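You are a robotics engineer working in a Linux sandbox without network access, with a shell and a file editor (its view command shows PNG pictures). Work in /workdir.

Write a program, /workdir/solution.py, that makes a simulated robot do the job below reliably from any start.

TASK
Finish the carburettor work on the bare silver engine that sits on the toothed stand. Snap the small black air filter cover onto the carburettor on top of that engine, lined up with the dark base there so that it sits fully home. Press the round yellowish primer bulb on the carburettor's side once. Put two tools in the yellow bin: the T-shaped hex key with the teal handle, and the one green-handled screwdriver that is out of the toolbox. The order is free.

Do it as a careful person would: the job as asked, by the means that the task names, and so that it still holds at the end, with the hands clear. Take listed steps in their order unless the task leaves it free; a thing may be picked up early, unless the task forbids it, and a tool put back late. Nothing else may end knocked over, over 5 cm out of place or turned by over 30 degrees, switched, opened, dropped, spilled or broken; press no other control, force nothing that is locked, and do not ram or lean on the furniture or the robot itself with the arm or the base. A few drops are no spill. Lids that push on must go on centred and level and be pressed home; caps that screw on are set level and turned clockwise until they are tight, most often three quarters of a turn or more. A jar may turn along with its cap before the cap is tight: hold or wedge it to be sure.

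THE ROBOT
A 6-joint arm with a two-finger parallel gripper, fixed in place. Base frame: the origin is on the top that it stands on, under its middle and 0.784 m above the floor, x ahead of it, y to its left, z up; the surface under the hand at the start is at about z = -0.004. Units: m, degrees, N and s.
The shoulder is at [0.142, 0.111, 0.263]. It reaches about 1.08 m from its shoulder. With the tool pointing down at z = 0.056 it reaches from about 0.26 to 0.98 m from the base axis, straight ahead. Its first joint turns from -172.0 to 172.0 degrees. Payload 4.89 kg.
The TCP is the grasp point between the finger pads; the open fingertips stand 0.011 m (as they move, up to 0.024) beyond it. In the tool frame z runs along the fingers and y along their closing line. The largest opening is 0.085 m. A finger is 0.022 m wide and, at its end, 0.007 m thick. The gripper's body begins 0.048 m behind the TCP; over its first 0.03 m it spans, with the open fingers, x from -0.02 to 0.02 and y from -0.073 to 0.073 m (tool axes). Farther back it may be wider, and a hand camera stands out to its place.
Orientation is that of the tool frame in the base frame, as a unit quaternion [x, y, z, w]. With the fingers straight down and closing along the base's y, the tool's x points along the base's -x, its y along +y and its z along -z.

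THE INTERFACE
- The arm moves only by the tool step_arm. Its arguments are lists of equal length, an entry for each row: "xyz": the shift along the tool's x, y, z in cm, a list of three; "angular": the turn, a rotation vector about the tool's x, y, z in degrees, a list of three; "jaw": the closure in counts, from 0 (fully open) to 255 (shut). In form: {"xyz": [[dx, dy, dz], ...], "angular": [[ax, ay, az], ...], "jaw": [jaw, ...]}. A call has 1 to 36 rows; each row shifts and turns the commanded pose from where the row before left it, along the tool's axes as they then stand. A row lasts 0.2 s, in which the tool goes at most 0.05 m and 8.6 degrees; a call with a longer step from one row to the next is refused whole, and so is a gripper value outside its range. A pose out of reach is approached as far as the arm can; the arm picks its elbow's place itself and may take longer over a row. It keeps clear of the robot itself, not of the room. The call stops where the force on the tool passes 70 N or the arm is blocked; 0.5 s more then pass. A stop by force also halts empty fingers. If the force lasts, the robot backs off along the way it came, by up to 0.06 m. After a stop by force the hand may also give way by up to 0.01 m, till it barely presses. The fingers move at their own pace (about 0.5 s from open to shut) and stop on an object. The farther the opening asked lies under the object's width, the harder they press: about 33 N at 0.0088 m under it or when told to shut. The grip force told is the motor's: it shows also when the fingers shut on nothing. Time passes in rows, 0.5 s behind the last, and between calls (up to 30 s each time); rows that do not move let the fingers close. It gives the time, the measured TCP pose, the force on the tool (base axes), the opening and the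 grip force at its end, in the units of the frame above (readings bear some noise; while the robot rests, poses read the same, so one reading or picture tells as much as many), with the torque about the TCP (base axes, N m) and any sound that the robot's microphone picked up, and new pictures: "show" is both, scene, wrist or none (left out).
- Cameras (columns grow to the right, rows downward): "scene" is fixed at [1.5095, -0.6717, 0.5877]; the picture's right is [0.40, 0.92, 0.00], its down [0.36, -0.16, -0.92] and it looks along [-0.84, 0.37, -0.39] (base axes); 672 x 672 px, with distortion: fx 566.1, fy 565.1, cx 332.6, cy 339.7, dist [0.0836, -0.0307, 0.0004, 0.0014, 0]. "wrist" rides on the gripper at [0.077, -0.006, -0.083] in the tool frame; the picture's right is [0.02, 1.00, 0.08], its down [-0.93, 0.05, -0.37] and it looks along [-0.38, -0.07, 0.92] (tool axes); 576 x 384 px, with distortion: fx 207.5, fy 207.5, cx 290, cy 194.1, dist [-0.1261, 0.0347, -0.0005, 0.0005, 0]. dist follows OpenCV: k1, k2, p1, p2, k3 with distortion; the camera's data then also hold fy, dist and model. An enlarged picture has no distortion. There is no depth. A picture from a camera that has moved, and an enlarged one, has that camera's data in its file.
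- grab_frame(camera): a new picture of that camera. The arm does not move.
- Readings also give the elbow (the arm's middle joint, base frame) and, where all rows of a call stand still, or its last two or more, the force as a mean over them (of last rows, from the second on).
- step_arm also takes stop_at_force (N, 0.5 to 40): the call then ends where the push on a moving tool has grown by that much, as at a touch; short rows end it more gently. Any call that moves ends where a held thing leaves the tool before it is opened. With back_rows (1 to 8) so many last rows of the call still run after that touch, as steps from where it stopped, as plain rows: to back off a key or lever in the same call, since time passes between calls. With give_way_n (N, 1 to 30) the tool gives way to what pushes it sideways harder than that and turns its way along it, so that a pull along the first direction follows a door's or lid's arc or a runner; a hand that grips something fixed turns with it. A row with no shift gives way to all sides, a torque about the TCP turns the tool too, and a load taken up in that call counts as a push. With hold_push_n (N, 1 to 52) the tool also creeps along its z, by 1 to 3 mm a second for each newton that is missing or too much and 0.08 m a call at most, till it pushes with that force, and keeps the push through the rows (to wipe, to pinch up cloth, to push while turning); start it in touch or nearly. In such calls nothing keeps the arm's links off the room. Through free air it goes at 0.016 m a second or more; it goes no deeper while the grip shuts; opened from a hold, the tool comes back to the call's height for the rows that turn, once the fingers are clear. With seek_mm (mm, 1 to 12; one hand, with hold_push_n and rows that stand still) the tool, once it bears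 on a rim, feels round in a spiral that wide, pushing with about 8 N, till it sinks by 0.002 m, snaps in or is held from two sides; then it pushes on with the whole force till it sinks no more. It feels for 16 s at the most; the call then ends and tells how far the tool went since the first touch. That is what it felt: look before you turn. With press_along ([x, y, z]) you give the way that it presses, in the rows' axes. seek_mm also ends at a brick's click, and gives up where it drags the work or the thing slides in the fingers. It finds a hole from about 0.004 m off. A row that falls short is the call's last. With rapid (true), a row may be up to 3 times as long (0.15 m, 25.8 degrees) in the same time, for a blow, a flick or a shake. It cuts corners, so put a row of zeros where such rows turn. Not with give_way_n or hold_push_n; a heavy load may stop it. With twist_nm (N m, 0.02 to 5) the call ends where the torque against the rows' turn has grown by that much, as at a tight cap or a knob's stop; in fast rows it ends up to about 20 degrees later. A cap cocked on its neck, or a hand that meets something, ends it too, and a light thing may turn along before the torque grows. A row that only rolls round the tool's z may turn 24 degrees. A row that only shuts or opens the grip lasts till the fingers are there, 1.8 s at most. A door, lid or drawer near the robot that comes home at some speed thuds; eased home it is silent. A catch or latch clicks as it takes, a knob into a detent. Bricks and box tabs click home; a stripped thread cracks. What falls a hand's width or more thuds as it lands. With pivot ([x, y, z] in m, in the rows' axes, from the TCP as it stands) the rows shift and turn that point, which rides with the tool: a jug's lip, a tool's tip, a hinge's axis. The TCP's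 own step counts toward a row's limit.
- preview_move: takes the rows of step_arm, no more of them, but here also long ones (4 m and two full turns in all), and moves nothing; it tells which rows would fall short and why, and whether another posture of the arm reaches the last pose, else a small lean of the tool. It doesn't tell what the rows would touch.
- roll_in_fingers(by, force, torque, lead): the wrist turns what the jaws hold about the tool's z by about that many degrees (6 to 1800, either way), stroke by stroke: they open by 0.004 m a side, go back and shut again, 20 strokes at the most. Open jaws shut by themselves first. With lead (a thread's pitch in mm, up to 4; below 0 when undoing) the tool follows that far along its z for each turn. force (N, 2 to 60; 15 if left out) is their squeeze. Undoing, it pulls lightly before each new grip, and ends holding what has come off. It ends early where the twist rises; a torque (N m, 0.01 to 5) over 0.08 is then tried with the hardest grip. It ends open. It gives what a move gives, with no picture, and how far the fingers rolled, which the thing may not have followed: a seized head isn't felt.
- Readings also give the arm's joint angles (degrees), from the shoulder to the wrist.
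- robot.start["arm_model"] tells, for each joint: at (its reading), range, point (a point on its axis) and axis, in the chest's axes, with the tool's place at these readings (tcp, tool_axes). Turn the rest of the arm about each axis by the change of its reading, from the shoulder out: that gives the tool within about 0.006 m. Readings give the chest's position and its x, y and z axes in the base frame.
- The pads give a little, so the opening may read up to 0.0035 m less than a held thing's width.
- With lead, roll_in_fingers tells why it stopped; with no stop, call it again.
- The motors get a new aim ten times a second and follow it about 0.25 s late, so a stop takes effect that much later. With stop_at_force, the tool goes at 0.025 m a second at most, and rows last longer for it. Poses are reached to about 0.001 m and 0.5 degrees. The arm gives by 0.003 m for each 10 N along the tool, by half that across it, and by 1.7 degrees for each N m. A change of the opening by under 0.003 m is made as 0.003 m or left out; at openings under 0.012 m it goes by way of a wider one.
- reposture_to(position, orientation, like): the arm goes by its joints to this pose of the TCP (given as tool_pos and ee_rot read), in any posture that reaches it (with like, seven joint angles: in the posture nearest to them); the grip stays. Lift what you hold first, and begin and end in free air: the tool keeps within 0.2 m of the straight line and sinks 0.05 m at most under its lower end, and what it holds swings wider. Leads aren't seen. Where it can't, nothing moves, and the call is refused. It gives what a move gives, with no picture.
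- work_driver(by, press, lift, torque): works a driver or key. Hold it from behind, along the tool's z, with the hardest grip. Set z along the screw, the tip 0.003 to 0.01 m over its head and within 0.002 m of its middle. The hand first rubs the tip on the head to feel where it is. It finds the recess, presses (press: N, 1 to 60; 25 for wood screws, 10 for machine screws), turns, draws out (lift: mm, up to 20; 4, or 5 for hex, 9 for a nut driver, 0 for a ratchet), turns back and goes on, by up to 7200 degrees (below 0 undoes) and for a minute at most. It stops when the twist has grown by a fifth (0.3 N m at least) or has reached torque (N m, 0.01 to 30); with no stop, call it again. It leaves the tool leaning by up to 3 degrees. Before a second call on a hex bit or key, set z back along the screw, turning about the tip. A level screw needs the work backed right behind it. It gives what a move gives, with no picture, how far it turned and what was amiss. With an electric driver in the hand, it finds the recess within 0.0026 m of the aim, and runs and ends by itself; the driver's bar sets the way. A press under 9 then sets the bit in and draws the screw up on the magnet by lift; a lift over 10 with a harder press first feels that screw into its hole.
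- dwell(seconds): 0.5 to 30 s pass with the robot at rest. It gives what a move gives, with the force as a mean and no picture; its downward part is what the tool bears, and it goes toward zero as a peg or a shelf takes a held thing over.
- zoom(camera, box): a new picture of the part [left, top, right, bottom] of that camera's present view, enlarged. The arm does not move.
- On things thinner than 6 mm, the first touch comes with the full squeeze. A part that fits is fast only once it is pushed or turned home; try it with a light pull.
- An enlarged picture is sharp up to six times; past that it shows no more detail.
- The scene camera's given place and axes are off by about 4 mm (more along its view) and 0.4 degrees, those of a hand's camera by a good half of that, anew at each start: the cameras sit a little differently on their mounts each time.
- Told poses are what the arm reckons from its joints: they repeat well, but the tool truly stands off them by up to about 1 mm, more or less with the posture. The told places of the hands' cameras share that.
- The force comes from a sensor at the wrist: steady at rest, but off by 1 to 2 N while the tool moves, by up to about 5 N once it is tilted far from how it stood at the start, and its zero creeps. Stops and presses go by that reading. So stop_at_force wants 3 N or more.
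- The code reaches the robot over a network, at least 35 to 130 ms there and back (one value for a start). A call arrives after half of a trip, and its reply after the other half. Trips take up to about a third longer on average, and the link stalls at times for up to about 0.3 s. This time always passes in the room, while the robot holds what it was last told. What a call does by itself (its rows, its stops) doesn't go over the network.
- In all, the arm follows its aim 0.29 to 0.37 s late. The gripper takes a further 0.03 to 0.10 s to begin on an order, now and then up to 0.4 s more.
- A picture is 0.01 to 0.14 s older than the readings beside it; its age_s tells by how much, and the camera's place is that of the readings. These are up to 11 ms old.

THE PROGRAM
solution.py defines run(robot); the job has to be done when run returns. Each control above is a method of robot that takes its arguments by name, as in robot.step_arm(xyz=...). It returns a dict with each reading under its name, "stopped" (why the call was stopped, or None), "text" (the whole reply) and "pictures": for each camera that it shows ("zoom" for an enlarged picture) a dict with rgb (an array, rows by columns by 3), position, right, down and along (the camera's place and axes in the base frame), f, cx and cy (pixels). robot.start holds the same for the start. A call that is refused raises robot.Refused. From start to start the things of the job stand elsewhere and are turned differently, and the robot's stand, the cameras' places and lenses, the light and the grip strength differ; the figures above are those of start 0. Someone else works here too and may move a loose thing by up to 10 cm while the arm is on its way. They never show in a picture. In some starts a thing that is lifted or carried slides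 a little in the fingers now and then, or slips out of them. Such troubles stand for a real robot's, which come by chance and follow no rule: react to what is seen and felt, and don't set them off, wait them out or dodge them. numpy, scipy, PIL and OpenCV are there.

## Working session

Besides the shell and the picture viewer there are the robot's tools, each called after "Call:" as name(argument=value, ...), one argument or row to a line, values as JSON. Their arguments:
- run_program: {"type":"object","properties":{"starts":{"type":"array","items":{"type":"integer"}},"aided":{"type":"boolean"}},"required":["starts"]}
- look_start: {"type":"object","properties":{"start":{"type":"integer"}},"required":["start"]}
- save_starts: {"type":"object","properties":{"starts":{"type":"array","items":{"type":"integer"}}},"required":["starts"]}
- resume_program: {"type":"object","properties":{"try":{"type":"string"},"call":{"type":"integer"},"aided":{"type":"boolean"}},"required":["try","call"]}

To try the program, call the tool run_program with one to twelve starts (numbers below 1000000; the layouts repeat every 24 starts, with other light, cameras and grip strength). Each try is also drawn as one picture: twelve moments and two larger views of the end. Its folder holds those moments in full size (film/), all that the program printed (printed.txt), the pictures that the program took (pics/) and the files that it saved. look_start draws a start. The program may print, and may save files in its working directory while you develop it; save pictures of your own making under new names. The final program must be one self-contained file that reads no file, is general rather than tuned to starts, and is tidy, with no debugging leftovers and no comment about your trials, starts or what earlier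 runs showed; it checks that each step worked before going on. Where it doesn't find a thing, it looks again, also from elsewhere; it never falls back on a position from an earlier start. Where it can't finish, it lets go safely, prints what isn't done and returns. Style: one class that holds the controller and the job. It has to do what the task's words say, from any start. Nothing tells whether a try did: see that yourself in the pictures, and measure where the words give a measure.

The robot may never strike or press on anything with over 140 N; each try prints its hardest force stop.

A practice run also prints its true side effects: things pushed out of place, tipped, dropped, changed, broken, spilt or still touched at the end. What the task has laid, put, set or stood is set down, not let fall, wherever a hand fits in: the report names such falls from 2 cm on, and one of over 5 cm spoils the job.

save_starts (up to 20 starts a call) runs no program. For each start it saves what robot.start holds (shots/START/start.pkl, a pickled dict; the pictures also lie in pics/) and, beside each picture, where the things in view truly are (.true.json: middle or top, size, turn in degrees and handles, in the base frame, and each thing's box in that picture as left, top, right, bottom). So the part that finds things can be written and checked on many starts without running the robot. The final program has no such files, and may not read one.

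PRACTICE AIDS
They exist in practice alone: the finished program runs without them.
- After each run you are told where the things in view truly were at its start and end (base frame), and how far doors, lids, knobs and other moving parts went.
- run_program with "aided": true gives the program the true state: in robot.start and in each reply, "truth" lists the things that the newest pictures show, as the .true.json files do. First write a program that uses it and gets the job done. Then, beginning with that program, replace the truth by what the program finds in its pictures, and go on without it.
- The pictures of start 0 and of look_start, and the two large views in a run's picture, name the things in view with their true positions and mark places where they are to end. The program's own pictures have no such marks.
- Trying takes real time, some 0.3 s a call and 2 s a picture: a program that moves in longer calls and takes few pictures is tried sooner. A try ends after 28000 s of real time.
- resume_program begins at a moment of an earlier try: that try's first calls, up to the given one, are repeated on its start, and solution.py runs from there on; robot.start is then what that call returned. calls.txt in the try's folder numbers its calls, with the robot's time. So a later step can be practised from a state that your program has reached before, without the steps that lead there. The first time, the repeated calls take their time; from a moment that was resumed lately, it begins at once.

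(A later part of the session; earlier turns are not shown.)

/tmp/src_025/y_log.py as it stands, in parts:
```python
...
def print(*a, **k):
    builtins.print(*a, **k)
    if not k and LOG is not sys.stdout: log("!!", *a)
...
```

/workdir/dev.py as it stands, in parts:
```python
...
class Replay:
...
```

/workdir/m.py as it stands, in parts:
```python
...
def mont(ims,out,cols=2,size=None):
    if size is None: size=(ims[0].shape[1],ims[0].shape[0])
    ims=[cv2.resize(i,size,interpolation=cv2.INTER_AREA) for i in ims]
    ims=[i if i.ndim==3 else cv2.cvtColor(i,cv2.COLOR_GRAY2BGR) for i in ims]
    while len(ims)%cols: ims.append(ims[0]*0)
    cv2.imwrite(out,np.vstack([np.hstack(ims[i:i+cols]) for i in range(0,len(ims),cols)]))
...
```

```bash
cd /workdir && cat src/e_handle.py; sed -n 12,24p src/d_cam.py
```

```text
    # ------------------------------------------------------------ handling

    def holds(self, kind, pose, count, goal=None):
        """Ways to grip a thing at a pose that also reach a goal, the best first. A hold is the thing's frame in the tool's."""
        goal = pose if goal is None else goal
        if kind is BIN:
            x, y, z = self.bin_size / MM * [0.5, 0.5, 1] - [3, 3, 0]
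            grips = [(side * x, share * y, 90, 4, 0.6 * abs(share), z - 26) for side, share in block((-1, 1), np.linspace(-0.7, 0.7, 5))]
            grips += [(share * x, -y, 0, 4, 0.3, 0.56 * z - 25) for share in (-0.4, 0, 0.4)]
            balls = np.c_[BIN.walls[::7] * self.bin_size / BIN.size, np.full(len(BIN.walls[::7]), 8)]
        else:
            grips, balls = [(*grip, 1 if kind is COVER else 2) for grip in kind.grips], kind.balls
        flip, pitch, roll = np.radians(block((0, 180), range(-60, 61, 6), range(-kind.cant, kind.cant + 1, 8))).T
        slant = abs(np.sin(roll))
        self.map_obstacles(without=None if kind is BIN else kind)
        found = []
        for x, y, way, width, cost, height in grips:
            width, rot = width * MM, hand_axes(np.radians(way) + flip, pitch, roll)
            opening = width + (0.03 if kind is BIN else 0.014 if kind is COVER else 0.018)
            pad = block(np.linspace(-11, 11, 9), [0], np.linspace(-20, 0, 9)) * MM + tip_reach(width) * UP
            pad = pad @ rot.swapaxes(1, 2)
            touching = pad[..., 2:] < pad[..., 2:].min(1, keepdims=True) + 0.01
            pos = [x * MM, y * MM, 0] - (pad * touching).sum(1) / touching.sum(1)
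            pos[:, 2] = height * MM - pad[..., 2].min(1) + slant * (width + SNUG) / 2
            rise = np.outer(slant * (opening - width - SNUG) / 2, UP)
            body = self.hand_balls(opening)
            bulky = body[body[:, 3] > 0.0075]
            aloft = ((pos + rise)[:, 2:] + rot[:, 2] @ bulky[:, :3].T - bulky[:, 3]).min(1) > 0.005
            aloft = np.flatnonzero(aloft & self.in_range(self.joints(placed(pos, goal) + HOVER * UP, about_z(goal[3]) @ rot)))
            best, totals = self.rank(placed(pos + rise, pose)[aloft], about_z(pose[3]) @ rot[aloft],
                                     (cost + 1.2 * abs(pitch) + 3 * abs(roll))[aloft], body, HOVER * UP, least=-0.002, count=count)
            for i, total in zip(aloft[best], totals):
                fork = 0.003 + 0.023 * slant[i] if kind is BIN and slant[i] else 0  # shut fingers would tip the bin
                found.append(SimpleNamespace(kind=kind, pos=-pos[i] @ rot[i], rot=rot[i].T, balls=balls * MM, width=width,
                                             opening=opening, closing=fork, rise=rise[i], cost=total))
        self.map_obstacles(without=kind)
        return sorted(found, key=lambda hold: hold.cost)[:count]

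    def presses(self, kind, pose, count):
        """Like holds, but with the edge of the shut fingertips only pressed on the thing's top."""
        yaw, pitch = np.radians(block(range(0, 360, 10), range(6, 61, 6))).T
        rot = hand_axes(yaw, pitch)
        pos = np.multiply(kind.top, MM) - rot @ [-0.011, 0, tip_reach(0)]
        self.map_obstacles(without=kind)
        best = self.rank(placed(pos, pose), about_z(pose[3]) @ rot, pitch, self.hand_balls(0), HOVER * UP, count=count)
        return [SimpleNamespace(kind=kind, pos=-pos[i] @ rot[i], rot=rot[i].T, balls=kind.balls * MM, opening=0, cost=total)
                for i, total in zip(*best)]

    @staticmethod
    def hand_for(hold, pose):
        """The tool's position and axes that bring a held thing to a pose."""
        rot = about_z(pose[..., 3]) @ hold.rot.T
        return pose[..., :3] - rot @ hold.pos, rot

    def take(self, hold):
        """Grip a thing, after a last look from just over it."""
        kind = hold.kind
        pose = self.poses[kind.name]
        pos, rot = self.hand_for(hold, pose)
        self.map_obstacles()
        if self.clearance(self.joints(pos + HOVER * UP, rot)[None], self.body())[0] < 0.005:
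            self.set_jaw(hold.opening)
        self.travel(pos + HOVER * UP, rot)
        seen = self.check_bin() if kind is BIN else self.locate(kind, pose, 0.02)
        if seen is None or apart(seen, pose) > 0.01 or np.cos(seen[3] - pose[3]) < 0.98:
            raise RuntimeError(f"the {kind.name} is no longer where it was")
        self.note(kind, seen)
        pos, rot = self.hand_for(hold, seen)
        self.opening = hold.opening
        self.slide(pos + HOVER * UP, rot, settle=2)
        if self.slide(pos + hold.rise, step=0.005, stop_at_force=6) and self.true_pos[2] > pos[2] + 0.005:
            self.barred.append(self.joints(pos, rot))
            raise RuntimeError(f"the fingers met something over the {kind.name}")
        self.set_jaw(hold.width + SNUG + hold.closing)
        self.trim(pos, rot)
        self.set_jaw(hold.closing)
        self.rest()
        log("gripped", kind.name, self.width, self.force, self.reply["gripper_force"], self.true_pos - pos)
        if not max(0.3 * hold.width, hold.width - 0.008) < self.width < hold.width + hold.closing + 0.01:
            self.set_jaw(hold.opening)
            raise RuntimeError(f"the fingers missed the {kind.name}")
        self.held, hold.source, hold.gripped = hold, seen, self.width
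        self.map_obstacles()

    def lift(self, height):
        """Rise by up to so much, as far as the arm reaches."""
        heights = np.linspace(0.005, height, 12)
        reached = self.joints(self.pos + heights[:, None] * UP, np.stack([self.rot] * len(heights)))[:, 2] > 0.2
        self.slide(self.pos + heights[reached].max(initial=0.005) * UP, settle=0)

    def put_down(self, pos, slack=0.012):
        """Lower the held thing to about pos until it is borne, and open the fingers."""
        hold = self.held
        if not self.slide(pos + 0.006 * UP, step=0.005, settle=2, stop_at_force=7) or self.true_pos[2] < pos[2] + slack:
            self.press_on(-UP, 5, self.true_pos[2] - pos[2] + 0.008)
        log("put down", hold.kind.name, self.true_pos - pos, self.force)
        if self.true_pos[2] > pos[2] + slack:
            raise RuntimeError(f"the {hold.kind.name} met something on its way down")
        self.release()

    def release(self):
        hold, self.held = self.held, None
        rot = self.true_rot @ hold.rot
        self.note(hold.kind, np.r_[self.true_pos + self.true_rot @ hold.pos, heading(rot[:, 0])])
        self.slide(self.true_pos + 0.5 * MM * UP, settle=0)
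        self.set_jaw(hold.opening if hold.kind is BIN else self.width + RELEASE)

    def berth(self, hold):
        """The best tool pose for setting a held tool on the bin's floor, as position, axes and cost; or None."""
        yaw, tip, roll = block(np.radians(range(0, 360, 10)), (0, -0.12, 0.12, -0.24, 0.24), (0, -0.15, 0.15)).T
        rot = about_z(yaw) @ turn(np.c_[roll, tip, 0 * tip]) @ hold.rot.T
        balls = self.body(hold.width + RELEASE, hold)
        centres, radii = balls[:, :3] @ rot.swapaxes(1, 2), balls[:, 3:]
        height = BIN.floor - (centres - radii)[..., 2].min(1)
        fall = height + rot[:, 2] @ (hold.pos + hold.rot @ np.r_[hold.kind.grips[0][:2], 8] * MM) - 0.008 - BIN.floor
        under = (centres - radii)[..., 2:] + height[:, None, None] - 0.012
        inner = self.bin_size[:2] / 2 - 0.008
        low = np.where(under < self.bin_size[2] * np.array([1, 0.56]), radii - centres[..., :2], -1).max(1) - inner
        high = inner - np.where(under < self.bin_size[2], radii + centres[..., :2], -1).max(1)
        play = (high - low) / 2
        x, y, index = block(np.linspace(-1, 1, 5), np.linspace(-1, 1, 7), np.flatnonzero((fall < 0.015) & (play > 0).all(1))).T
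        index, pose = index.astype(int), self.poses[BIN.name]
        pos = placed(np.c_[(low + play)[index] + np.c_[x, y] * np.maximum(play[index] - 0.006, 0), height[index]], pose)
        cost = (60 * fall + abs(roll) + abs(tip) + np.maximum(1 - play.min(1) / 0.008, 0))[index] + 0.1 * (x ** 2 + y ** 2)
        rot = about_z(pose[3]) @ rot[index]
        for best, total in zip(*self.rank(pos, rot, cost, balls, (self.bin_size[2] + 0.02) * UP, 0.01, -0.002)):
            return pos[best], rot[best], total
        return None

    def check_bin(self):
        """The bin's pose if its outline is still where it was, else None."""
        view, pose = self.picture(), self.poses[BIN.name]

        def place(points):
            return placed(points * self.bin_size / BIN.size, pose)

        outline = project(view, place(visible_edges(BIN, view, place).mean(1)))
        off = ndimage.map_coordinates(yellow_depth(view, pose), outline.T[::-1], order=1)
        log("check bin", len(off), np.mean(abs(off) < 0.006), np.mean(abs(off) < 0.009))
        return pose if np.sum(abs(off) < 0.009) >= 0.6 * len(off) else None

    def plan_shift(self, holds, goals, cost):
        """The cheapest way to slide a thing to one of some poses: a hold, and the tool's position at the end."""
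        plans = []
        for hold in holds:
            start = self.hand_for(hold, self.poses[hold.kind.name])[0]
            pos, rot = self.hand_for(hold, goals)
            reached = np.flatnonzero(self.in_range(self.joints(pos + HOVER * UP, rot)))
            pos, rot = pos[reached], rot[reached]
            for best, total in zip(*self.rank(pos, rot, cost[reached], self.body(hold.opening, hold), start - pos, 0.015, -0.002)):
                plans.append((total + hold.cost, hold, pos[best], rot[best]))
            if len(plans) == 6:
                break
        if not plans:
            raise RuntimeError("no way to slide it")
        total, hold, pos, rot = min(plans, key=lambda plan: plan[0])
        log("shift", hold.kind.name, -hold.pos @ hold.rot, hold.cost, rot[:, 2], "by", pos - self.hand_for(hold, self.poses[hold.kind.name])[0], total)
        return hold, pos, rot

    def handy_places(self, kind):
        """Poses for a thing on free bench nearby where an upright hand can work over it, with their costs."""
        pose = self.poses[kind.name]
        length, way = block(np.arange(0.04, 0.35, 0.02), np.radians(range(0, 360, 10))).T
        moves = length[:, None] * about_z(way)[..., 0]
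        covered = moves[:, None, :2] + self.known[kind.name][::9, :2]
        bench = np.vstack([scan.points[abs(scan.points[:, 2] - self.table) < 0.015] for scan in self.scans])
        bench = np.vstack([thinned(bench * FLAT, 0.04, 15), self.known[kind.name]])[:, :2]
        good = (Delaunay(bench).find_simplex(covered) >= 0).all(1)
        self.map_obstacles(without=kind)
        span = 0.05 if kind is BIN else 0.025
        pos = moves[:, None] + placed(block((-span, span), (-span, span), (0.05, 0.18)), pose)
        rot = hand_axes(heading(self.shoulder - pos).ravel()).reshape(*pos.shape, 3)
        free = np.minimum(self.clearance(self.joints(pos, rot), self.hand_balls(0.03)).min(1), 0.03)
        cost = 4 * length - 15 * free
        for name in set(self.known) - {kind.name, *self.in_bin()}:
            cost += 8 * np.maximum(0.09 - cKDTree(self.known[name][:, :2]).query(covered)[0].min(1), 0)
        good &= free > 0
        return (pose + np.c_[moves, 0 * way])[good], cost[good]

    def move_bin(self, goals, cost, goal=None):
        """Take the bin by a wall and slide it to the cheapest of some poses."""
        hold, pos, rot = self.plan_shift(self.holds(BIN, self.poses[BIN.name], 60, goal), goals, cost)
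        self.take(hold)
        self.slide(self.pos + 0.002 * UP, settle=0)
        self.slide(pos + 0.002 * UP, rot, step=0.012)
        self.slide(self.pos - 0.002 * UP)
        self.release()
        self.lift(HOVER)

    def drag(self, kind):
        """Slide a small thing to where it is easier to take, with the fingertips on its top."""
        goals, cost = self.handy_places(kind)
        hold, end, rot = self.plan_shift(self.presses(kind, self.poses[kind.name], 30), goals, cost)
        start = self.hand_for(hold, self.poses[kind.name])[0]
        self.set_jaw(0)
        self.travel(start + HOVER * UP, rot)
        if not self.slide(start + 0.005 * UP, step=0.005, settle=2, stop_at_force=6) and self.press_on(-UP, 4, 0.012, MM):
            log("drag from", self.true_pos - start, self.force)
            self.slide(self.pos + end - start, step=0.008)
            log("drag to", self.true_pos - end, self.force)
        self.lose(kind.name)
        self.lift(HOVER)

    def hand_view(self, picture):
        """A view of the hand's camera, with the part that the gripper hides marked."""
        view = make_view(picture)
        riding = SimpleNamespace(f=view.f, centre=view.centre, pos=self.eye, axes=self.eye_axes)
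        half, tip = self.width / 2, tip_reach(self.width)
        boxes = [block([-0.022, 0.022], [-0.08, 0.08], [-0.07, -0.048])]
        for side in (1, -1):
            boxes += [block([-0.013, 0.013], side * (half + np.array([-0.002, 0.016])), [tip - 0.04, tip + 0.002]),
                      block([-0.02, 0.02], side * (half + np.array([-0.002, 0.036])), [-0.06, tip - 0.034])]
        for box in boxes:
            cv2.fillConvexPoly(view.open, cv2.convexHull(project(remounted(riding, self.mount), box).astype(np.int32)), 0)
        return remounted(view, self.mount)
```

```bash
cd /workdir && cat src/f_job.py src/y_log.py src/z_main.py x1.py x2.py
```

```text
    # ------------------------------------------------------------ the job

    def get_bearings(self):
        while self.survey(self.bearing, 0.8):
            self.table += np.median([height for height in self.ground(self.pos, 0.4) if abs(height) < 0.03] or [0])
        self.bearing = heading(next(self.sightings(BASE), self.pos) - self.shoulder)
        while self.survey(self.bearing, 0.6):
            pass
        self.calibrate()
        self.feel_bench()

    def best_hold(self, kind, pose, goal, limit=np.inf):
        """The hold that is cheapest for a thing at a pose and for its goal together; None if all cost over the limit."""
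        best = None
        for hold in self.holds(kind, pose, 150):
            if hold.cost < limit - 0.1 and (end := goal(hold)) and hold.cost + end[2] < limit:
                best, limit = hold, hold.cost + end[2]
        log("plan", kind.name, limit, best and (best.cost, -best.pos @ best.rot, best.rot[2]))
        self.map_obstacles()
        return best

    def pick_up(self, kind, goal):
        """Take a thing with a hold that suits its goal; what lies too awkwardly for that is drawn nearer first."""
        for _ in range(4):
            if self.held:
                break
            pose = self.find(kind)
            if kind is COVER and self.upturned:
                self.turn_cover_over()
            elif hold := self.best_hold(kind, pose, goal):
                self.take(hold)
                self.lift(HOVER)
                if kind is COVER and self.width < hold.gripped - MM:  # it has slid, and its low sides leave little to hold
                    self.let_go()
            else:
                self.drag(kind)
        end = self.held and goal(self.held)
        if not end:
            raise RuntimeError(f"no way to bring the {kind.name} to its place")
        return end[:2]

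    def fetch_bin(self, kind):
        """Draw the bin nearer if the hand cannot get down into it with a tool, however handy that lies."""
        if BIN.name not in self.known:
            self.find(BIN)
        handy = np.r_[self.shoulder + [0.5, 0, 0.15], np.pi / 2]
        if not self.held and not self.best_hold(kind, handy, self.berth, 1.5 if self.bin_home is None else 4):
            for other in (KEY, DRIVER, COVER):
                if other.name not in self.known:
                    self.find(other)
            pose = self.find(BIN)
            if self.bin_home is None:
                self.bin_home = pose
            self.move_bin(*self.handy_places(BIN))
            self.find(BIN)

    def stow(self, kind):
        """Set a tool down in the bin."""
        self.fetch_bin(kind)
        pos, rot = self.pick_up(kind, self.berth)
        log("berth", (pos - self.poses[BIN.name][:3]) @ about_z(self.poses[BIN.name][3]), np.degrees(heading(rot[:, 0]) - self.poses[BIN.name][3]), rot[:, 2])
        self.travel(pos + (self.bin_size[2] + 0.02) * UP, rot)
        if self.check_bin() is None:
            self.find(BIN)
            raise RuntimeError("the bin is no longer where it was")
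        self.put_down(pos)
        self.lift(self.bin_size[2] + 0.02)
        self.find(BIN)
        seen = self.locate(kind, self.poses[kind.name], 0.03)
        if seen is not None:
            self.note(kind, seen)
        if not self.over_bin(self.poses[kind.name]):
            raise RuntimeError(f"the {kind.name} does not lie in the bin")

    def bin_astray(self):
        pose = self.find(BIN)
        log("astray", pose - self.bin_home)
        return apart(pose, self.bin_home) > 0.03 or np.cos(pose[3] - self.bin_home[3]) < 0.95

    def put_bin_back(self):
        if self.bin_home is not None and self.bin_astray():
            goals = self.bin_home + block((-0.012, 0, 0.012), (-0.012, 0, 0.012), [0], [0])
            self.move_bin(goals, 20 * apart(goals, self.bin_home), self.bin_home)
            if self.bin_astray():
                raise RuntimeError("the bin is not back in its place")

    def press_bulb(self):
        """Push the bulb in once with the side of the shut fingers."""
        base = self.poses[BASE.name]
        inward = -about_z(base[3])[:, 0]
        flip, lean = block((0, np.pi), np.radians(range(-40, 41, 4))).T
        rot = about_z(base[3]) @ hand_axes(flip, 0, lean)
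        pos = placed(BULB_TIP, base) - 0.011 * inward - 0.016 * rot[..., 2]
        cost = abs(lean) + 0.02 * abs(self.joints(pos, rot)[:, 5] - self.joints(self.pos, self.rot)[5])
        cost += np.maximum(0.5 - self.joints(pos, rot)[:, 2], 0)
        for best in self.rank(pos - 0.008 * inward, rot, cost, self.body(0), 0.05 * UP)[0]:
            pos, rot = pos[best], rot[best]
            self.set_jaw(0)
            self.travel(pos - 0.008 * inward + 0.05 * UP, rot)
            if self.slide(pos - 0.008 * inward, step=0.005, settle=3, stop_at_force=5):
                raise RuntimeError("the fingers met something beside the bulb")
            self.free_force, self.clicked = self.force, False
            self.slide(pos + (BULB_STROKE + 3.5 * MM) * inward, step=MM, settle=3)
            for _ in range(3):
                if not self.clicked:
                    self.slide(self.pos + MM * inward, settle=3)
            push = (self.free_force - self.force) @ inward
            log("bulb", self.clicked, push, (self.true_pos - pos) @ inward, lean[best])
            self.slide(pos - 0.008 * inward, step=0.004, settle=0)
            self.lift(0.05)
            if self.clicked or push > 3:
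                return
        self.find(BASE)
        raise RuntimeError("the fingers did not get to the bulb")

    def seating(self, hold):
        """The tool pose that sets the held cover on its base, as position, axes and cost; or None."""
        pos, rot = self.hand_for(hold, self.poses[BASE.name] + SEAT)
        cost = np.maximum(0.5 - self.joints(pos, rot)[2:3], 0)
        for total in self.rank(pos[None] + 0.015 * UP, rot[None], cost, self.hand_balls(hold.opening), 0.025 * UP)[1]:
            return pos, rot, total
        return None

    def sight_cover(self, height=None):
        """Correct the hold by where the cover's screw is seen; the cover is level, at a height if that is known."""
        pose = np.r_[self.true_pos + self.true_rot @ self.held.pos, heading(self.true_rot @ self.held.rot[:, 0])]
        pose[2] = pose[2] if height is None else height
        screw = placed(SCREW.place, pose)
        view = self.close_up(screw, 0.03)
        for guess in search_edges([view], SCREW.marks, screw, 0.018, 0.0003)[:1]:
            seen, merit = fit_edges([view], SCREW, lambda points, v: placed(points, np.r_[v, screw[2], pose[3]]), guess[:2], [1, 1], [0.4, 0.25])
            log("screw", (np.r_[seen, screw[2]] - screw) @ about_z(pose[3]) * 1000, merit)
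            if merit > 0.6:
                self.held.pos = (pose[:3] + np.r_[seen - screw[:2], 0] - self.true_pos) @ self.true_rot

    def push_home(self, height, most):
        """Push the held cover down, with at most so much force, past its catch at this height of the tool."""
        for _ in range(20):
            past = self.snapped or self.true_pos[2] < height - MM
            if (self.force - self.free_force)[2] > (18 if past else most) or self.true_pos[2] < height - 0.01:
                break
            self.slide(self.pos - 2.5 * MM * UP, settle=2)
            log("push", (self.true_pos[2] - height) * 1000, self.force - self.free_force, self.snapped)

    def turn_cover_over(self):
        """Bring the upturned cover to open bench and roll it over its wide end there, a quarter turn at a time."""
        spots, rough = self.open_spots()
        first, last = (hand_axes(np.pi / 2, pitch) for pitch in np.radians([55, -35]))
        for lean in (first, hand_axes(np.pi / 2), last):
            rot = about_z(spots[:, 3]) @ lean
            rough -= 20 * self.clearance(self.joints(spots[:, :3] + 0.01 * UP - 0.018 * rot[..., 2], rot), self.hand_balls(0.075))
        place = spots[np.argmin(rough + apart(spots, self.poses[COVER.name]))]
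        holds = self.holds(COVER, self.poses[COVER.name], 1, place)
        if not holds:
            return self.drag(COVER)
        self.take(holds[0])
        self.held.source = place
        self.lift(HOVER)
        self.let_go()
        pose = self.find(COVER)

        def tips_at(height, lean):
            """The tool's pose with the middle of the fingertips at a height."""
            return placed([0, 0.008, height] - tip_reach(0.06) * lean[:, 2], pose), about_z(pose[3]) @ lean

        self.travel(*tips_at(HOVER, first))
        for before, after in ((0.016, 0.032), (0.032, 0.009)):
            if self.slide(*tips_at(before, first), step=0.005, settle=2, stop_at_force=8):
                raise RuntimeError("the fingers met something over the cover")
            self.set_jaw(0)
            self.slide(*tips_at(0.05, first), settle=0)
            self.slide(*tips_at(0.05, last), settle=2)
            self.slide(*tips_at(after, last), step=0.003, settle=2, stop_at_force=4)
            log("quarter", self.width, self.true_pos - tips_at(after, last)[0], self.force)
            self.set_jaw(0.075)
        return self.lift(HOVER)

    def fit_cover(self):
        """Set the cover on its base and snap it home. Off centre it only comes to rest on the rim, without a sound."""
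        base = self.poses[BASE.name]
        seen = self.locate(BASE, base, 0.02) if self.look_at(base, 0.15) else None
        base = self.find(BASE) if seen is None else seen
        self.note(BASE, base)
        pos, rot = self.pick_up(COVER, self.seating)
        self.travel(pos + 0.03 * UP, rot)
        self.sight_cover()
        for x, y, most in AIMS:
            pos = self.hand_for(self.held, base + SEAT)[0] + about_z(base[3]) @ [x, y, 0] * MM
            if not self.snapped:
                self.trim(pos + 0.008 * UP, rot)
            self.push_home(pos[2], most)
            if self.snapped:
                self.release()
                self.lift(HOVER)
                break
            self.sight_cover(base[2])
            self.slide(self.pos * FLAT + (self.true_pos[2] + 0.002) * UP, step=0.005)
            if not self.snapped:
                self.slide(self.pos + 0.008 * UP)
        if not self.snapped:
            raise RuntimeError("the cover has not snapped on")

    def let_go(self):
        """Set a held thing back where it was taken."""
        if self.held:
            pos, rot = self.hand_for(self.held, self.held.source)
            self.travel(pos + HOVER * UP, rot)
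            self.put_down(pos, slack=0.05)
            self.lift(HOVER)

    def attempt(self, step):
        """Do a step, with new tries after a mishap. Tells whether it got done."""
        for count in range(6):
            try:
                if count:
                    self.lift(np.clip(self.table + 0.2 - self.pos[2], 0.03, 0.16))
                if count in (0, 3):
                    self.let_go()
                step()
                return True
            except (RuntimeError, self.robot.Refused) as mishap:
                print(f"Trying again: {mishap}.")
            except LookupError as missing:
                print(f"Giving up for now: {missing}.")
                break
        return False

    def run(self):
        steps = {"pressing the primer bulb": self.press_bulb,
                 "putting the hex key into the bin": lambda: self.stow(KEY),
                 "putting the screwdriver into the bin": lambda: self.stow(DRIVER),
                 "putting the bin back": self.put_bin_back,
                 "snapping the air filter cover on": self.fit_cover}
        if self.attempt(self.get_bearings):
            steps = {name: step for name, step in steps.items() if not self.attempt(step)}
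        self.attempt(lambda: self.lift(0.08))
        for name in steps:
            print(f"Not done: {name}.")


np.set_printoptions(suppress=True, precision=4, linewidth=200)
import sys, builtins
LOG = sys.stdout if "mont" in globals() else open("log.txt", "w")
def print(*a, **k):
    builtins.print(*a, **k)
    if not k and LOG is not sys.stdout: log("!!", *a)
def log(*a):
    print(f"[{Rec.n}]", *[np.round(x, 4) if isinstance(x, (float, np.floating, list)) and not (isinstance(x, list) and x and isinstance(x[0], str)) else x for x in a], file=LOG, flush=True)


class Rec:
    n = 0
    def __init__(s, robot):
        s.robot, s.start, s.Refused, s.calls = robot, robot.start, robot.Refused, []
    def __getattr__(s, name):
        def call(**kw):
            Rec.n += 1
            r = getattr(s.robot, name)(**kw)
            s.calls.append((name, kw, r))
            return r
        return call
    def save(s):
        import pickle
        pickle.dump(dict(start=s.start, calls=s.calls), open("rec.pkl", "wb"))


def recorded(main):
    def go(robot):
        r = Rec(robot)
        try:
            main(r)
        finally:
            r.save()
    return go


def run(robot):
    CarburettorJob(robot).run()
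@recorded
def run(robot):
    CarburettorJob(robot).run()
@recorded
def run(robot):
    j = CarburettorJob(robot)
    j.attempt(j.get_bearings)
    def drop():
        pos, rot = j.pick_up(COVER, j.seating)
        j.lift(0.1)
        j.slide(j.pos, j.rot @ turn([0, 0.5, 0]))
        j.opening = 0.085
        j.rest(2)
        j.held = None; j.lose(COVER.name)
    for i in range(3):
        j.attempt(drop)
        j.attempt(lambda: j.find(COVER))
        if j.upturned: break
    j.attempt(j.fit_cover)
```

```bash
cd /workdir && cat dev.py st.py trk.py ed.py inhand.py m.py; ls runs | tail -5; ls runs/029 runs/029/*
```

```text
import pickle,glob,os,numpy as np,cv2,time
from m import mont
np.set_printoptions(suppress=True,precision=4,linewidth=200)
exec(''.join(open(f).read() for f in sorted(glob.glob('/workdir/src/[a-wy]_*.py'))))
def job(D):
    j=CarburettorJob(SimpleNamespace(start=D['start'])); return j
def data(s,run='*'):
    return pickle.load(open(sorted(glob.glob(f'/workdir/runs/{run}_start{s}/data.pkl'))[-1],'rb'))
def hmap(P,res=0.005,stat=np.maximum):
    H=np.full((int(1.5/res),int(1.8/res)),-1.0); i=((P[:,0]+0.2)/res).astype(int); k=((P[:,1]+1.2)/res).astype(int)
    ok=(i>=0)&(k>=0)&(i<H.shape[0])&(k<H.shape[1]); np.maximum.at(H,(i[ok],k[ok]),P[ok,2])
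    im=cv2.applyColorMap(np.clip((H+0.03)/0.35*255,0,255).astype(np.uint8),cv2.COLORMAP_TURBO); im[H<-0.1]=0
    return im
class End(BaseException): pass
class Replay:
    Refused=KeyError
    def __init__(s,start,run='*',stop=10**9):
        f=sorted(glob.glob(f'/workdir/runs/{run}_start{start}/rec.pkl'))[-1]
        d=pickle.load(open(f,'rb')); s.start,s.calls,s.i,s.stop=d['start'],d['calls'],0,stop; Rec.n=0
    def __getattr__(s,name):
        def call(**kw):
            if s.i>=min(len(s.calls),s.stop): raise End()
            n,k,r=s.calls[s.i]; s.i+=1; Rec.n=s.i
            if n!=name or (n=='step_arm' and (len(k['xyz'])!=len(kw['xyz']) or abs(np.array(k['xyz'])-kw['xyz']).max()>0.05)): print('DIVERGED at',s.i,n,name); raise End()
            return r
        return call
def old(start,run='*'):
    """namespace of the program as it ran"""
    f=sorted(glob.glob(f'/workdir/runs/{run}_start{start}/rec.pkl'))[-1].replace('rec.pkl','solution.py')
    ns={'mont':1}; exec(open(f).read(),ns); ns['Rec']=Rec; return ns
def state_at(R,j,n):
    """set the job's readings as they were at call n; returns that reply"""
    for c in R.calls[:n]:
        if 'tool_pos' in c[2]: last=c[2]
    j.read(last); j.pos,j.rot=j.true_pos,j.true_rot
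    return R.calls[n-1][2]
def tr(r,name):
    for t in r.get('truth') or []:
        if t['name']==name: return t
def recal(R,j,ns,table):
    corners = block((-0.03, 0.03), (-0.03, 0.03), [0]); shots=[]; j.mount=np.zeros(6)
    for n in ns:
        r=state_at(R,j,n); c=tr(r,'carburettor'); v=j.hand_view(r['pictures']['zoom'])
        pose=fit_base(v,search_edges([v],BASE.marks,np.r_[c['centre'][:2],c['centre'][2]+0.018],0.02,0.001)[0])[0]
        shots.append((v,project(v,placed(corners,pose))))
    def misses(v):
        off = [(project(remounted(view, v[4:]), placed(corners, v[:4])) - pixels) * np.linalg.norm(view.pos - pose[:3]) / view.f for view, pixels in shots]
        return np.r_[np.ravel(off) / 0.0003, v[4:] / [0.002, 0.002, 0.003, 0.004, 0.004, 0.004]]
    o = least_squares(misses, np.r_[pose, j.mount], loss="soft_l1", f_scale=2, x_scale=MM); print(o.status,o.nfev,o.cost); o = least_squares(misses, np.r_[pose, j.mount], x_scale=MM); best=o.x; print(o.status,o.nfev,o.cost,o.fun.round(1))
    j.mount=best[4:]; d=best[2]-BASE.height-table; j.mount[:3]+=d*j.eye_axes[2]; j.table=table
    print('mount',j.mount*1000,abs(misses(best)[:-6]).max(),d)
def upto(s,n,run='*'):
    """the job as it stood after call n, carried over to the present code"""
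    ns=old(s,run); ns['log']=lambda *a:None; ns['print']=lambda *a:None
    R=Replay(s,run,stop=n); o=ns['CarburettorJob'](R)
    try: o.run()
    except End: pass
    j=CarburettorJob(R); j.__dict__.update(o.__dict__)
    if j.held: j.held.kind={k.name:k for k in (KEY,DRIVER,COVER,BIN)}[j.held.kind.name]
    return j
def keep(s,n,run='*'):
    """upto, cached"""
    f=f'/tmp/j{s}_{n}_{run}.pkl'
    if not os.path.exists(f):
        j=upto(s,n,run); pickle.dump({k:v for k,v in j.__dict__.items() if k!='robot'},open(f,'wb'))
    j=CarburettorJob(Replay(s,run)); j.__dict__.update(pickle.load(open(f,'rb')))
    if j.held: j.held.kind={k.name:k for k in (KEY,DRIVER,COVER,BIN)}[j.held.kind.name]
    return j
from dev import *
import sys
s=int(sys.argv[1]); R=Replay(s); a,b=(int(x) for x in sys.argv[2:4]); full=len(sys.argv)>4
for i,(n,k,r) in enumerate(R.calls):
    if a<=i+1<=b and (full or r.get('stopped') or r.get('heard') or 'reach' in r['text']):
        if n!='step_arm': print(i+1,n); continue
        ex=[l for l in r['text'].split('\n') if not l.startswith(('clock','tool_pos','ee_rot','contact_f','wrist_t','width','gripper_f','joint','elbow','chest','truth','mean'))]
        print(i+1,len(k['xyz']),r['tool_pos'],r['contact_force'],r['width'],r['joint angles'][3],' '.join(ex)[:150])
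from dev import *
import sys
s=int(sys.argv[1]); R=Replay(s); a,b=(int(x) for x in sys.argv[2:4]); j=CarburettorJob(R)
N=dict(carb='carburettor',key='four millimetre tee hex key',drv='short green screwdriver',bin='parts bin',cov='air filter cover',eng='bare engine')
last={}
for i,(n,k,r) in enumerate(R.calls):
    if 'tool_pos' in r: j.read(r)
    if a<=i+1<=b and n!='step_arm':
        for q in sys.argv[4:]:
            t=tr(r,N.get(q,q))
            if t and last.get(q)!=(t['centre'],t.get('yaw')):
                last[q]=(t['centre'],t.get('yaw')); d=(np.array(t['centre'])-j.true_pos)@j.true_rot
                print(i+1,q,t['centre'],t.get('yaw'),t.get('tilt'),t.get('foot_top_z'),*(('in hand',(d*1000).round(1),j.width) if np.linalg.norm(d)<0.08 else ()))
def sub(p,a,b):
    import glob
    p=glob.glob(f'/workdir/src/{p}*')[0] if not p.endswith('.py') else p
    s=open(p).read(); assert s.count(a)>=1,(p,a); open(p,'w').write(s.replace(a,b))
def between(p,a,b,new):
    import glob
    p=glob.glob(f'/workdir/src/{p}*')[0]
    s=open(p).read(); i=s.index(a); k=s.index(b,i+1) if b else len(s); open(p,'w').write(s[:i]+new+s[k:])
from dev import *
import re,sys
NM={'four millimetre tee hex key':'key','short green screwdriver':'drv','air filter cover':'cov'}
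for f in sorted(glob.glob(f'runs/{sys.argv[1]}_start*/rec.pkl')):
    run,s=re.findall(r'(\d+)_start(\d+)',f)[0]
    R=Replay(s,run); j=CarburettorJob(R); o='';last={}; g=None
    if len(R.calls)>600: continue
    for i,(n,k,r) in enumerate(R.calls):
        if n=='step_arm':
            j.read(r); held=r['gripper_force']>15 and r['width']>0.002 and k['jaw'][-1]==255
            if held and g is None and last:
                nm=min(last,key=lambda q:np.linalg.norm(last[q]-j.true_pos)); g=(nm,(last[nm]-j.true_pos)@j.true_rot); seen=None
                if np.linalg.norm(g[1])>0.08: g=('x',0)
            if not held: g=None
        else:
            for t in r.get('truth') or []:
                if t['name'] in NM:
                    nm=NM[t['name']]; last[nm]=np.array(t['centre'])
                    if g and g[0]==nm:
                        d=(((last[nm]-j.true_pos)@j.true_rot-g[1])*1000).round(0).astype(int)
                        if seen is None or abs(d-seen).max()>2: o+=f' {nm}{d.tolist()}'; seen=d
    print(run,s,o)
import sys,cv2,numpy as np,pickle
def load(f):
    if f.endswith('.pkl'):
        d=pickle.load(open(f,'rb')); d=d.get('pictures',d)
        p=d if 'rgb' in d else list(d.values())[-1]
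        return p['rgb'][...,::-1].copy()
    return cv2.imread(f)
def mont(ims,out,cols=2,size=None):
    if size is None: size=(ims[0].shape[1],ims[0].shape[0])
    ims=[cv2.resize(i,size,interpolation=cv2.INTER_AREA) for i in ims]
    ims=[i if i.ndim==3 else cv2.cvtColor(i,cv2.COLOR_GRAY2BGR) for i in ims]
    while len(ims)%cols: ims.append(ims[0]*0)
    cv2.imwrite(out,np.vstack([np.hstack(ims[i:i+cols]) for i in range(0,len(ims),cols)]))
if __name__=='__main__':
    cols=int(sys.argv[1]); g=float(sys.argv[2]); ims=[]
    for f in sys.argv[3:]:
        i=load(f); i=(255*(i/255.)**g).astype(np.uint8); cv2.putText(i,f[-28:],(5,15),0,0.5,(0,255,255),1); ims.append(i)
    mont(ims,'/workdir/v/a.png',cols,None if cols<=3 else (1728//cols,1152//cols))
028_start35
028_start4
029_start1
029_start14
029_start5ls: cannot access 'runs/029': No such file or directory
ls: cannot access 'runs/029/*': No such file or directory
```

```bash
cd /workdir && ls runs/029_start1; grep -v "^\[.*\] air filter cover \[" runs/029_start1/log.txt | tail -70; for d in runs/02[4-9]*; do echo $d $(grep -h screw\  $d/log.txt | grep -v driver | awk '{printf "%s ", $0}' | sed 's/screw//g' | cut -c1-260); done
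```

```text
calls.txt
film
film.png
log.txt
pics
printed.txt
rec.pkl
solution.py
[37] base [ 0.4701 -0.1831  0.2811  1.0775] 1.2558
[39] base [ 0.4693 -0.1862  0.2814  1.0777] 1.4985
[41] base [ 0.4697 -0.1829  0.2813  1.0791] 1.3249
[43] base [ 0.4665 -0.1832  0.2817  1.0752] 1.4068
[43] mount [-1.8155 -0.4111 -0.1501  2.8288 -1.2208  1.3109] res 0.9078
[53] table -0.0066 -0.0078
[60] plan air filter cover 1.0983 (np.float64(1.0982966680323112), array([-0.    , -0.0002,  0.0207]), array([ 0.    ,  0.1045, -0.9945]))
[70] gripped air filter cover 0.0596 [-0.54  0.45  3.7 ] 35.1 [ 0.0006 -0.0002  0.0005]
[100] base [ 0.4681 -0.1844  0.2806  1.0753] 1.4159
[115] gripped air filter cover 0.0628 [-0.01  0.48 -0.01] 34.5 [ 0.0002 -0.001  -0.0005]
[125] put down air filter cover [ 0.0033 -0.0004 -0.0001] [-1.58 -0.14  6.72]
[140] quarter 0.0607 [ 0.0033 -0.0009  0.0032] [-0.82  0.4   2.92]
[146] quarter 0.0596 [ 0.003  -0.0009  0.0016] [-0.58  0.21 -0.26]
[154] plan air filter cover 0.0 (np.float64(0.0), array([-0.    ,  0.008 ,  0.0193]), array([ 0., -0., -1.]))
[164] gripped air filter cover 0.0623 [-0.92  0.08 -0.12] 35.0 [-0.0003 -0.0003  0.0001]
[168] screw [0.0364 2.2334 0.    ] 1.2222
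[171] push 4.6019 [-0.43  0.07  0.46] False
[172] push 2.7019 [-0.21 -0.31  0.32] False
[173] push 0.7019 [-0.5  -0.23  1.25] False
[174] push 0.2019 [-0.4  -0.28  7.04] False
[175] push -0.2981 [-1.25  0.37 11.72] False
[176] push -1.5981 [-0.72  1.36 14.73] False
[177] push -1.7981 [-1.49  0.24 19.57] False
[178] screw [ 0.0457 -1.9257  0.    ] 0.9591
[184] push 4.3697 [-0.93  0.24  0.66] False
[185] push 2.4697 [-0.72  0.13  0.25] False
[186] push 0.9697 [-0.56  0.22  1.75] False
[187] push -0.3303 [-2.84  2.09  5.59] False
[188] push -1.2303 [-2.05  1.09  8.2 ] False
[189] push -1.5303 [-2.74  1.61 14.56] False
[190] push -1.8303 [-3.83  2.49 19.6 ] False
[191] screw [-0.2319 -0.2898  0.    ] 0.9437
[197] push 5.2693 [-0.47 -0.29  0.66] False
[198] push 3.2693 [-0.39  0.06  0.29] False
[199] push 0.9693 [-0.06  0.19  0.99] False
[200] push -0.0307 [-0.24  0.11  4.83] False
[201] push -1.3307 [-0.85  0.53  7.05] False
[202] push -1.7307 [-1.05  0.99 12.02] False
[203] push -2.0307 [-0.93  1.73 18.54] False
[204] screw [0.1814 0.3934 0.    ] 0.9894
[210] push 5.2763 [-0.68 -0.14  0.34] False
[211] push 2.9763 [-0.41  0.01  0.38] False
[212] push 0.9763 [-0.14 -0.03  1.45] False
[213] push -0.0237 [-0.22  0.44  5.89] False
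[214] push -1.4237 [-0.41  0.38  8.14] False
[215] push -1.6237 [-1.08  0.33 13.96] False
[216] push -1.8237 [-1.01  1.25 19.83] False
[217] screw [-0.043   0.1643  0.    ] 0.9403
[223] push 5.1747 [-0.77 -0.18 -0.19] False
[224] push 3.1747 [-0.17 -0.15  0.37] False
[225] push 0.6747 [-0.27 -0.2   2.49] False
[226] push -0.5253 [-2.6   1.44  5.96] False
[227] push -1.1253 [-4.    1.88  9.62] False
[228] push -1.5253 [-3.42  1.95 14.46] False
[229] push -2.2253 [-6.03  3.82 19.34] True
runs/024_start11
runs/024_start4
runs/025_start10 [140] [-0.4978 1.5269 0. ] 1.0346 [152] [ 0.3595 -1.5419 0. ] 1.0477
runs/025_start18 [146] [0.0571 0.958 0. ] 1.2306
runs/025_start23
runs/025_start26 [216] [ 0.4581 -0.345 0. ] 1.3198
runs/025_start35
runs/025_start45 [205] [ 0.3822 -0.1603 0. ] 1.3732
runs/025_start46 [224] [-0.1516 0.9059 0. ] 1.1524 [235] [0.2008 7.4229 0. ] 1.2832
runs/026_start23
runs/027_start11 [218] [-0.3795 -1.5062 0. ] 1.3108
runs/027_start18 [176] [0.125 0.9208 0. ] 1.2364
runs/027_start22 [224] [-0.2617 -3.2587 0. ] 0.6836 [232] [0.1992 4.3529 0. ] 1.2458
runs/027_start23 [218] [1.1105 3.1899 0. ] 1.2345
runs/028_start12
runs/028_start14
runs/028_start35
runs/028_start4
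runs/029_start1 [168] [0.0364 2.2334 0. ] 1.2222 [178] [ 0.0457 -1.9257 0. ] 0.9591 [191] [-0.2319 -0.2898 0. ] 0.9437 [204] [0.1814 0.3934 0. ] 0.9894 [217] [-0.043 0.1643 0. ] 0.9403
runs/029_start14
runs/029_start5 [293] [-0.0986 2.5816 0. ] 1.2709
```

```bash
cd /workdir && python trk.py 1 95 240 carb cov eng; python - <<'E'
from dev import *
R=Replay(1,'029')
r=R.calls[177][2]
for t in r['truth']:
    if t['name'] in('carburettor','air filter cover'): print(t)
ims=[R.calls[i-1][2]['pictures']['zoom']['rgb'][...,::-1].copy() for i in (100,168,178,191)]
mont(ims,'v/a.png',2,(640,640))
E
```

```text
95 carb [0.466, -0.179, 0.261] 61.0 0 [0.242, 0.279]
95 cov [0.14, -0.354, 0.005] 94.0 180 [-0.009, 0.018]
95 eng [0.473, -0.185, 0.196] 61.0 0 [0.131, 0.261]
131 cov [0.836, -0.013, 0.005] 179.0 180 [-0.009, 0.018]
151 cov [0.842, 0.001, 0.005] 179.0 0 [-0.009, 0.018]
168 cov [0.472, -0.185, 0.326] -119.0 0 [0.313, 0.34] in hand [-6.3  0.6  6.8] 0.0623
178 carb [0.467, -0.179, 0.261] 61.0 1 [0.241, 0.28] in hand [-10.5  -4.2  39. ] 0.0623
178 cov [0.47, -0.186, 0.296] -119.0 5 [0.278, 0.313] in hand [-4.2  0.7  4.1] 0.0623
191 carb [0.468, -0.179, 0.261] 62.0 1 [0.241, 0.28] in hand [-11.4  -4.9  39.1] 0.0623
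191 cov [0.471, -0.186, 0.295] -119.0 6 [0.278, 0.313] in hand [-5.1 -0.1  5.2] 0.0623
204 carb [0.468, -0.179, 0.261] 63.0 1 [0.241, 0.28] in hand [-11.3  -5.2  39. ] 0.0623
204 cov [0.471, -0.187, 0.295] -119.0 5 [0.278, 0.313] in hand [-4.5  0.4  5.1] 0.0623
217 cov [0.469, -0.186, 0.296] -119.0 5 [0.278, 0.313] in hand [-4.4  0.3  4.2] 0.0623
{'name': 'carburettor', 'centre': [0.467, -0.179, 0.261], 'size': [0.069, 0.089, 0.037], 'yaw': 61.0, 'tilt': 1, 'foot_top_z': [0.241, 0.28]}
{'name': 'air filter cover', 'centre': [0.47, -0.186, 0.296], 'size': [0.064, 0.082, 0.027], 'yaw': -119.0, 'tilt': 5, 'foot_top_z': [0.278, 0.313]}
```

View /workdir/v/a.png

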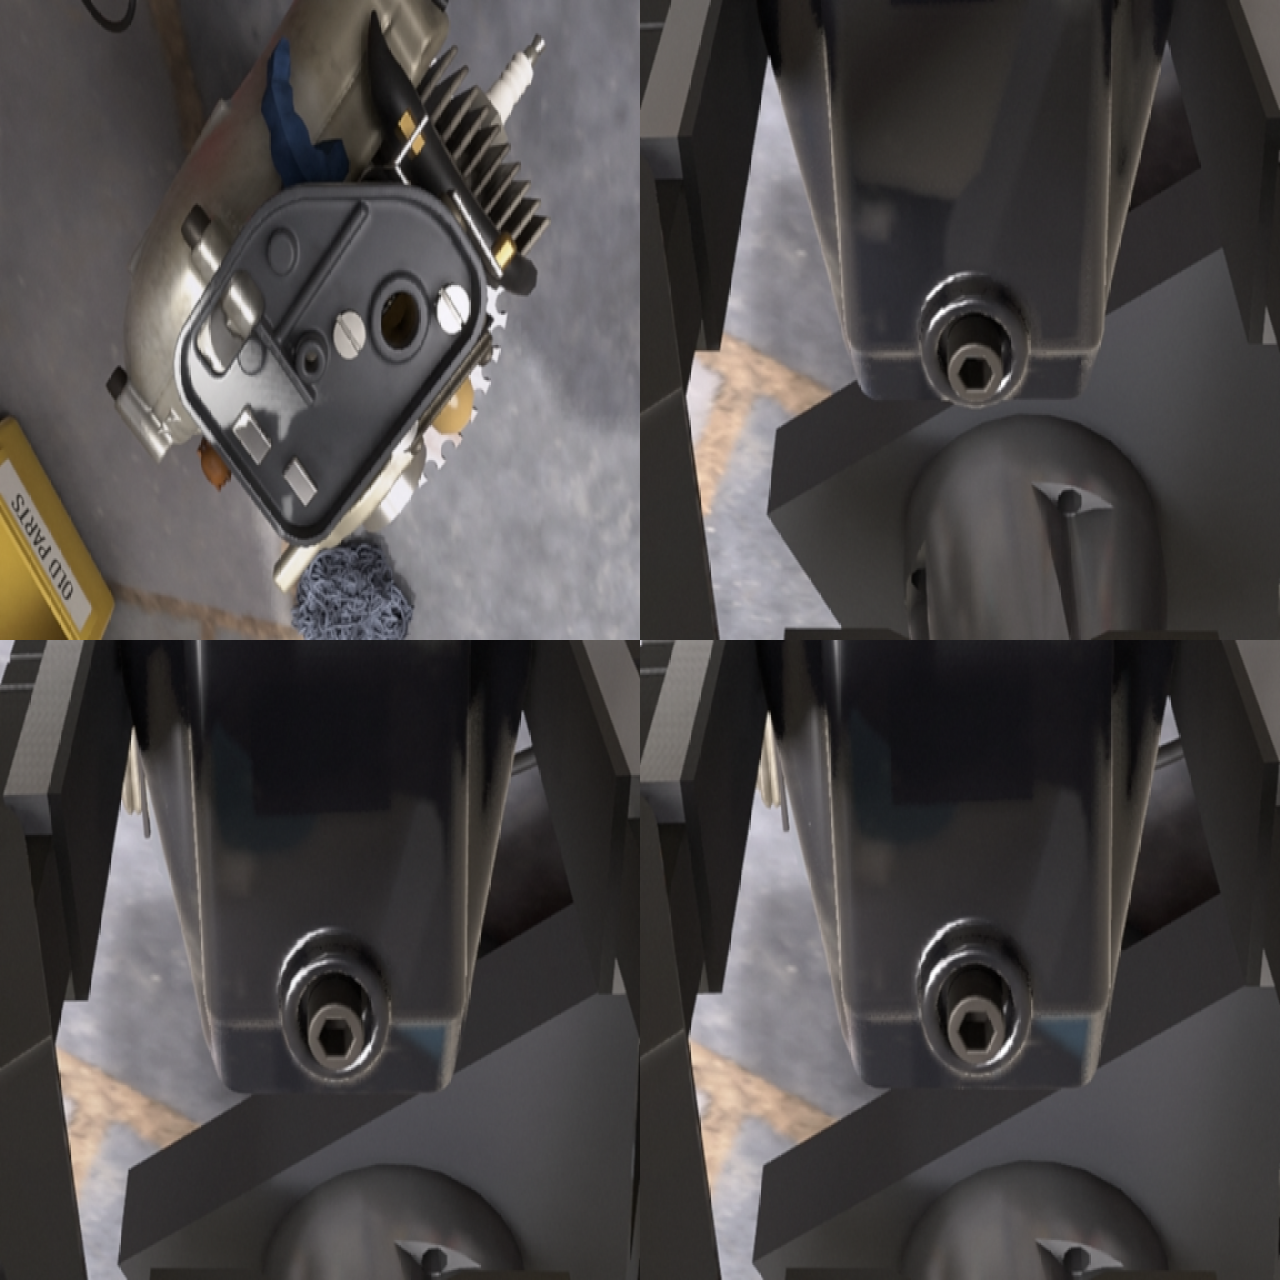

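```bash
cd /workdir && for d in runs/0[12]*; do if [ -f $d/log.txt ] && grep -q "push" $d/log.txt; then echo $d $(grep -h "push" $d/log.txt | python -c "
import sys,re
o=[]
for l in sys.stdin:
    m=re.search(r'push (\S+) \[(.*?)\] (\w+)',l)
    if m:
        f=[float(x) for x in m[2].split()]
        if f[2]>3: o.append('%.1f:%.0f%s'%(float(m[1]),f[2],'*' if m[3]=='True' else ''))
        elif o and o[-1]!='|': o.append('|')
print(' '.join(o)[:200])"); fi; done
```

```text
runs/018_start0
runs/018_start1
runs/018_start2
runs/018_start3
runs/018_start4
runs/018_start5
runs/019_start0 4.3:3 4.1:11 4.0:16 3.0:21*
runs/019_start2 3.4:7 3.3:13 3.2:18 2.2:24*
runs/019_start4 5.6:7 5.3:12 5.3:19 5.2:24 5.1:31 | 1.0:8 0.8:12 0.0:17* -0.1:22*
runs/019_start6 -0.8:7 -2.0:12* -2.0:17* -2.1:21*
runs/019_start7 1.2:7 1.0:12 0.0:17* 0.0:22*
runs/019_start8 0.8:7 0.6:13 0.6:17 0.5:23 0.4:27 | 1.0:6 0.7:12 -0.1:15* -0.2:20*
runs/020_start11 0.2:4 0.0:10 -0.2:15 -0.8:19 -1.5:24*
runs/020_start12 2.7:4 2.6:8 2.5:12 2.4:17 2.3:20 1.0:24*
runs/020_start13 5.0:4 4.9:8 4.9:11 4.8:15 4.8:18 4.8:23 4.8:26 4.1:30 | 1.4:6 1.3:9 0.5:12 0.0:15 0.0:19 -0.8:22*
runs/020_start14 2.3:5 2.2:10 2.1:15 2.0:22 1.9:26 1.8:33 | 0.9:8 0.8:12 0.6:18 0.5:22 -0.4:26*
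runs/020_start15 1.1:7 1.0:10 1.0:15 0.9:18 0.8:23 -0.3:26*
runs/020_start16 -0.5:3 -0.6:9 -0.8:14 -1.6:18* -1.8:24*
runs/020_start9 2.1:4 1.9:9 1.7:14 1.7:18 0.9:24*
runs/021_start21 0.3:5 0.2:11 0.0:18 -0.3:23 -1.1:29*
runs/021_start22 3.0:7 2.9:13 2.8:18 2.7:24 2.6:29 | -1.7:7 -1.8:13 -1.8:18 -2.1:25 | -1.7:5 -1.8:13 -1.8:18 -1.9:25 | -2.1:4 -2.2:11 -2.1:17 -2.1:23 | 0.7:8 0.6:12 -0.3:15* -0.4:22*
runs/025_start10 1.9:7 1.7:12 -1.9:11 -1.9:15 -1.9:20 | 0.4:4* 0.3:8* 0.2:14* 0.1:18* 0.1:22*
runs/025_start18 1.7:6 1.5:11 1.4:14 0.5:18*
runs/025_start26 1.4:11 0.3:14* 0.2:19*
runs/025_start45 1.6:8 1.5:13 1.3:21 0.4:24*
runs/025_start46 2.8:5 2.7:10 2.6:17 2.5:23 2.4:27 | 1.2:7 1.1:12 0.2:17* 0.1:22*
runs/027_start11 1.5:4 1.1:9 0.8:13 -0.4:17 -1.0:20*
runs/027_start18 1.3:7 0.8:10 -0.1:13* -0.1:17* -0.2:22*
runs/027_start22 8.0:7 7.9:12 7.8:18 7.7:23 7.5:29 | 1.7:5 1.6:10 0.7:13* 0.6:19*
runs/027_start23 1.3:6 1.1:9 0.6:12 -0.4:15 -0.5:20 -0.7:24 -1.4:28*
runs/029_start1 0.2:7 -0.3:12 -1.6:15 -1.8:20 | -0.3:6 -1.2:8 -1.5:15 -1.8:20 | -0.0:5 -1.3:7 -1.7:12 -2.0:19 | -0.0:6 -1.4:8 -1.6:14 -1.8:20 | -0.5:6 -1.1:10 -1.5:14 -2.2:19*
runs/029_start5 1.1:7 0.9:11 -0.9:14 -1.2:18* -1.3:24*
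```

```bash
cd /workdir; grep -h push runs/018_start1/log.txt; ls runs | grep -E "start(1|25)$"
```

```text
[141] push 4.5581 [-0.23  0.12  0.37] []
[142] push 1.2581 [ 0.07 -0.07 -0.12] []
[143] push -0.8419 [ 0.33 -0.15  0.39] []
[144] push -1.0419 [0.01 0.03 4.58] []
[145] push -1.1419 [-0.46  0.23 11.24] []
[146] push -1.3419 [ 0.12  0.62 15.59] []
[147] push -2.5419 [-1.5   2.32 20.3 ] ['snap']
013_start1
018_start1
029_start1
```

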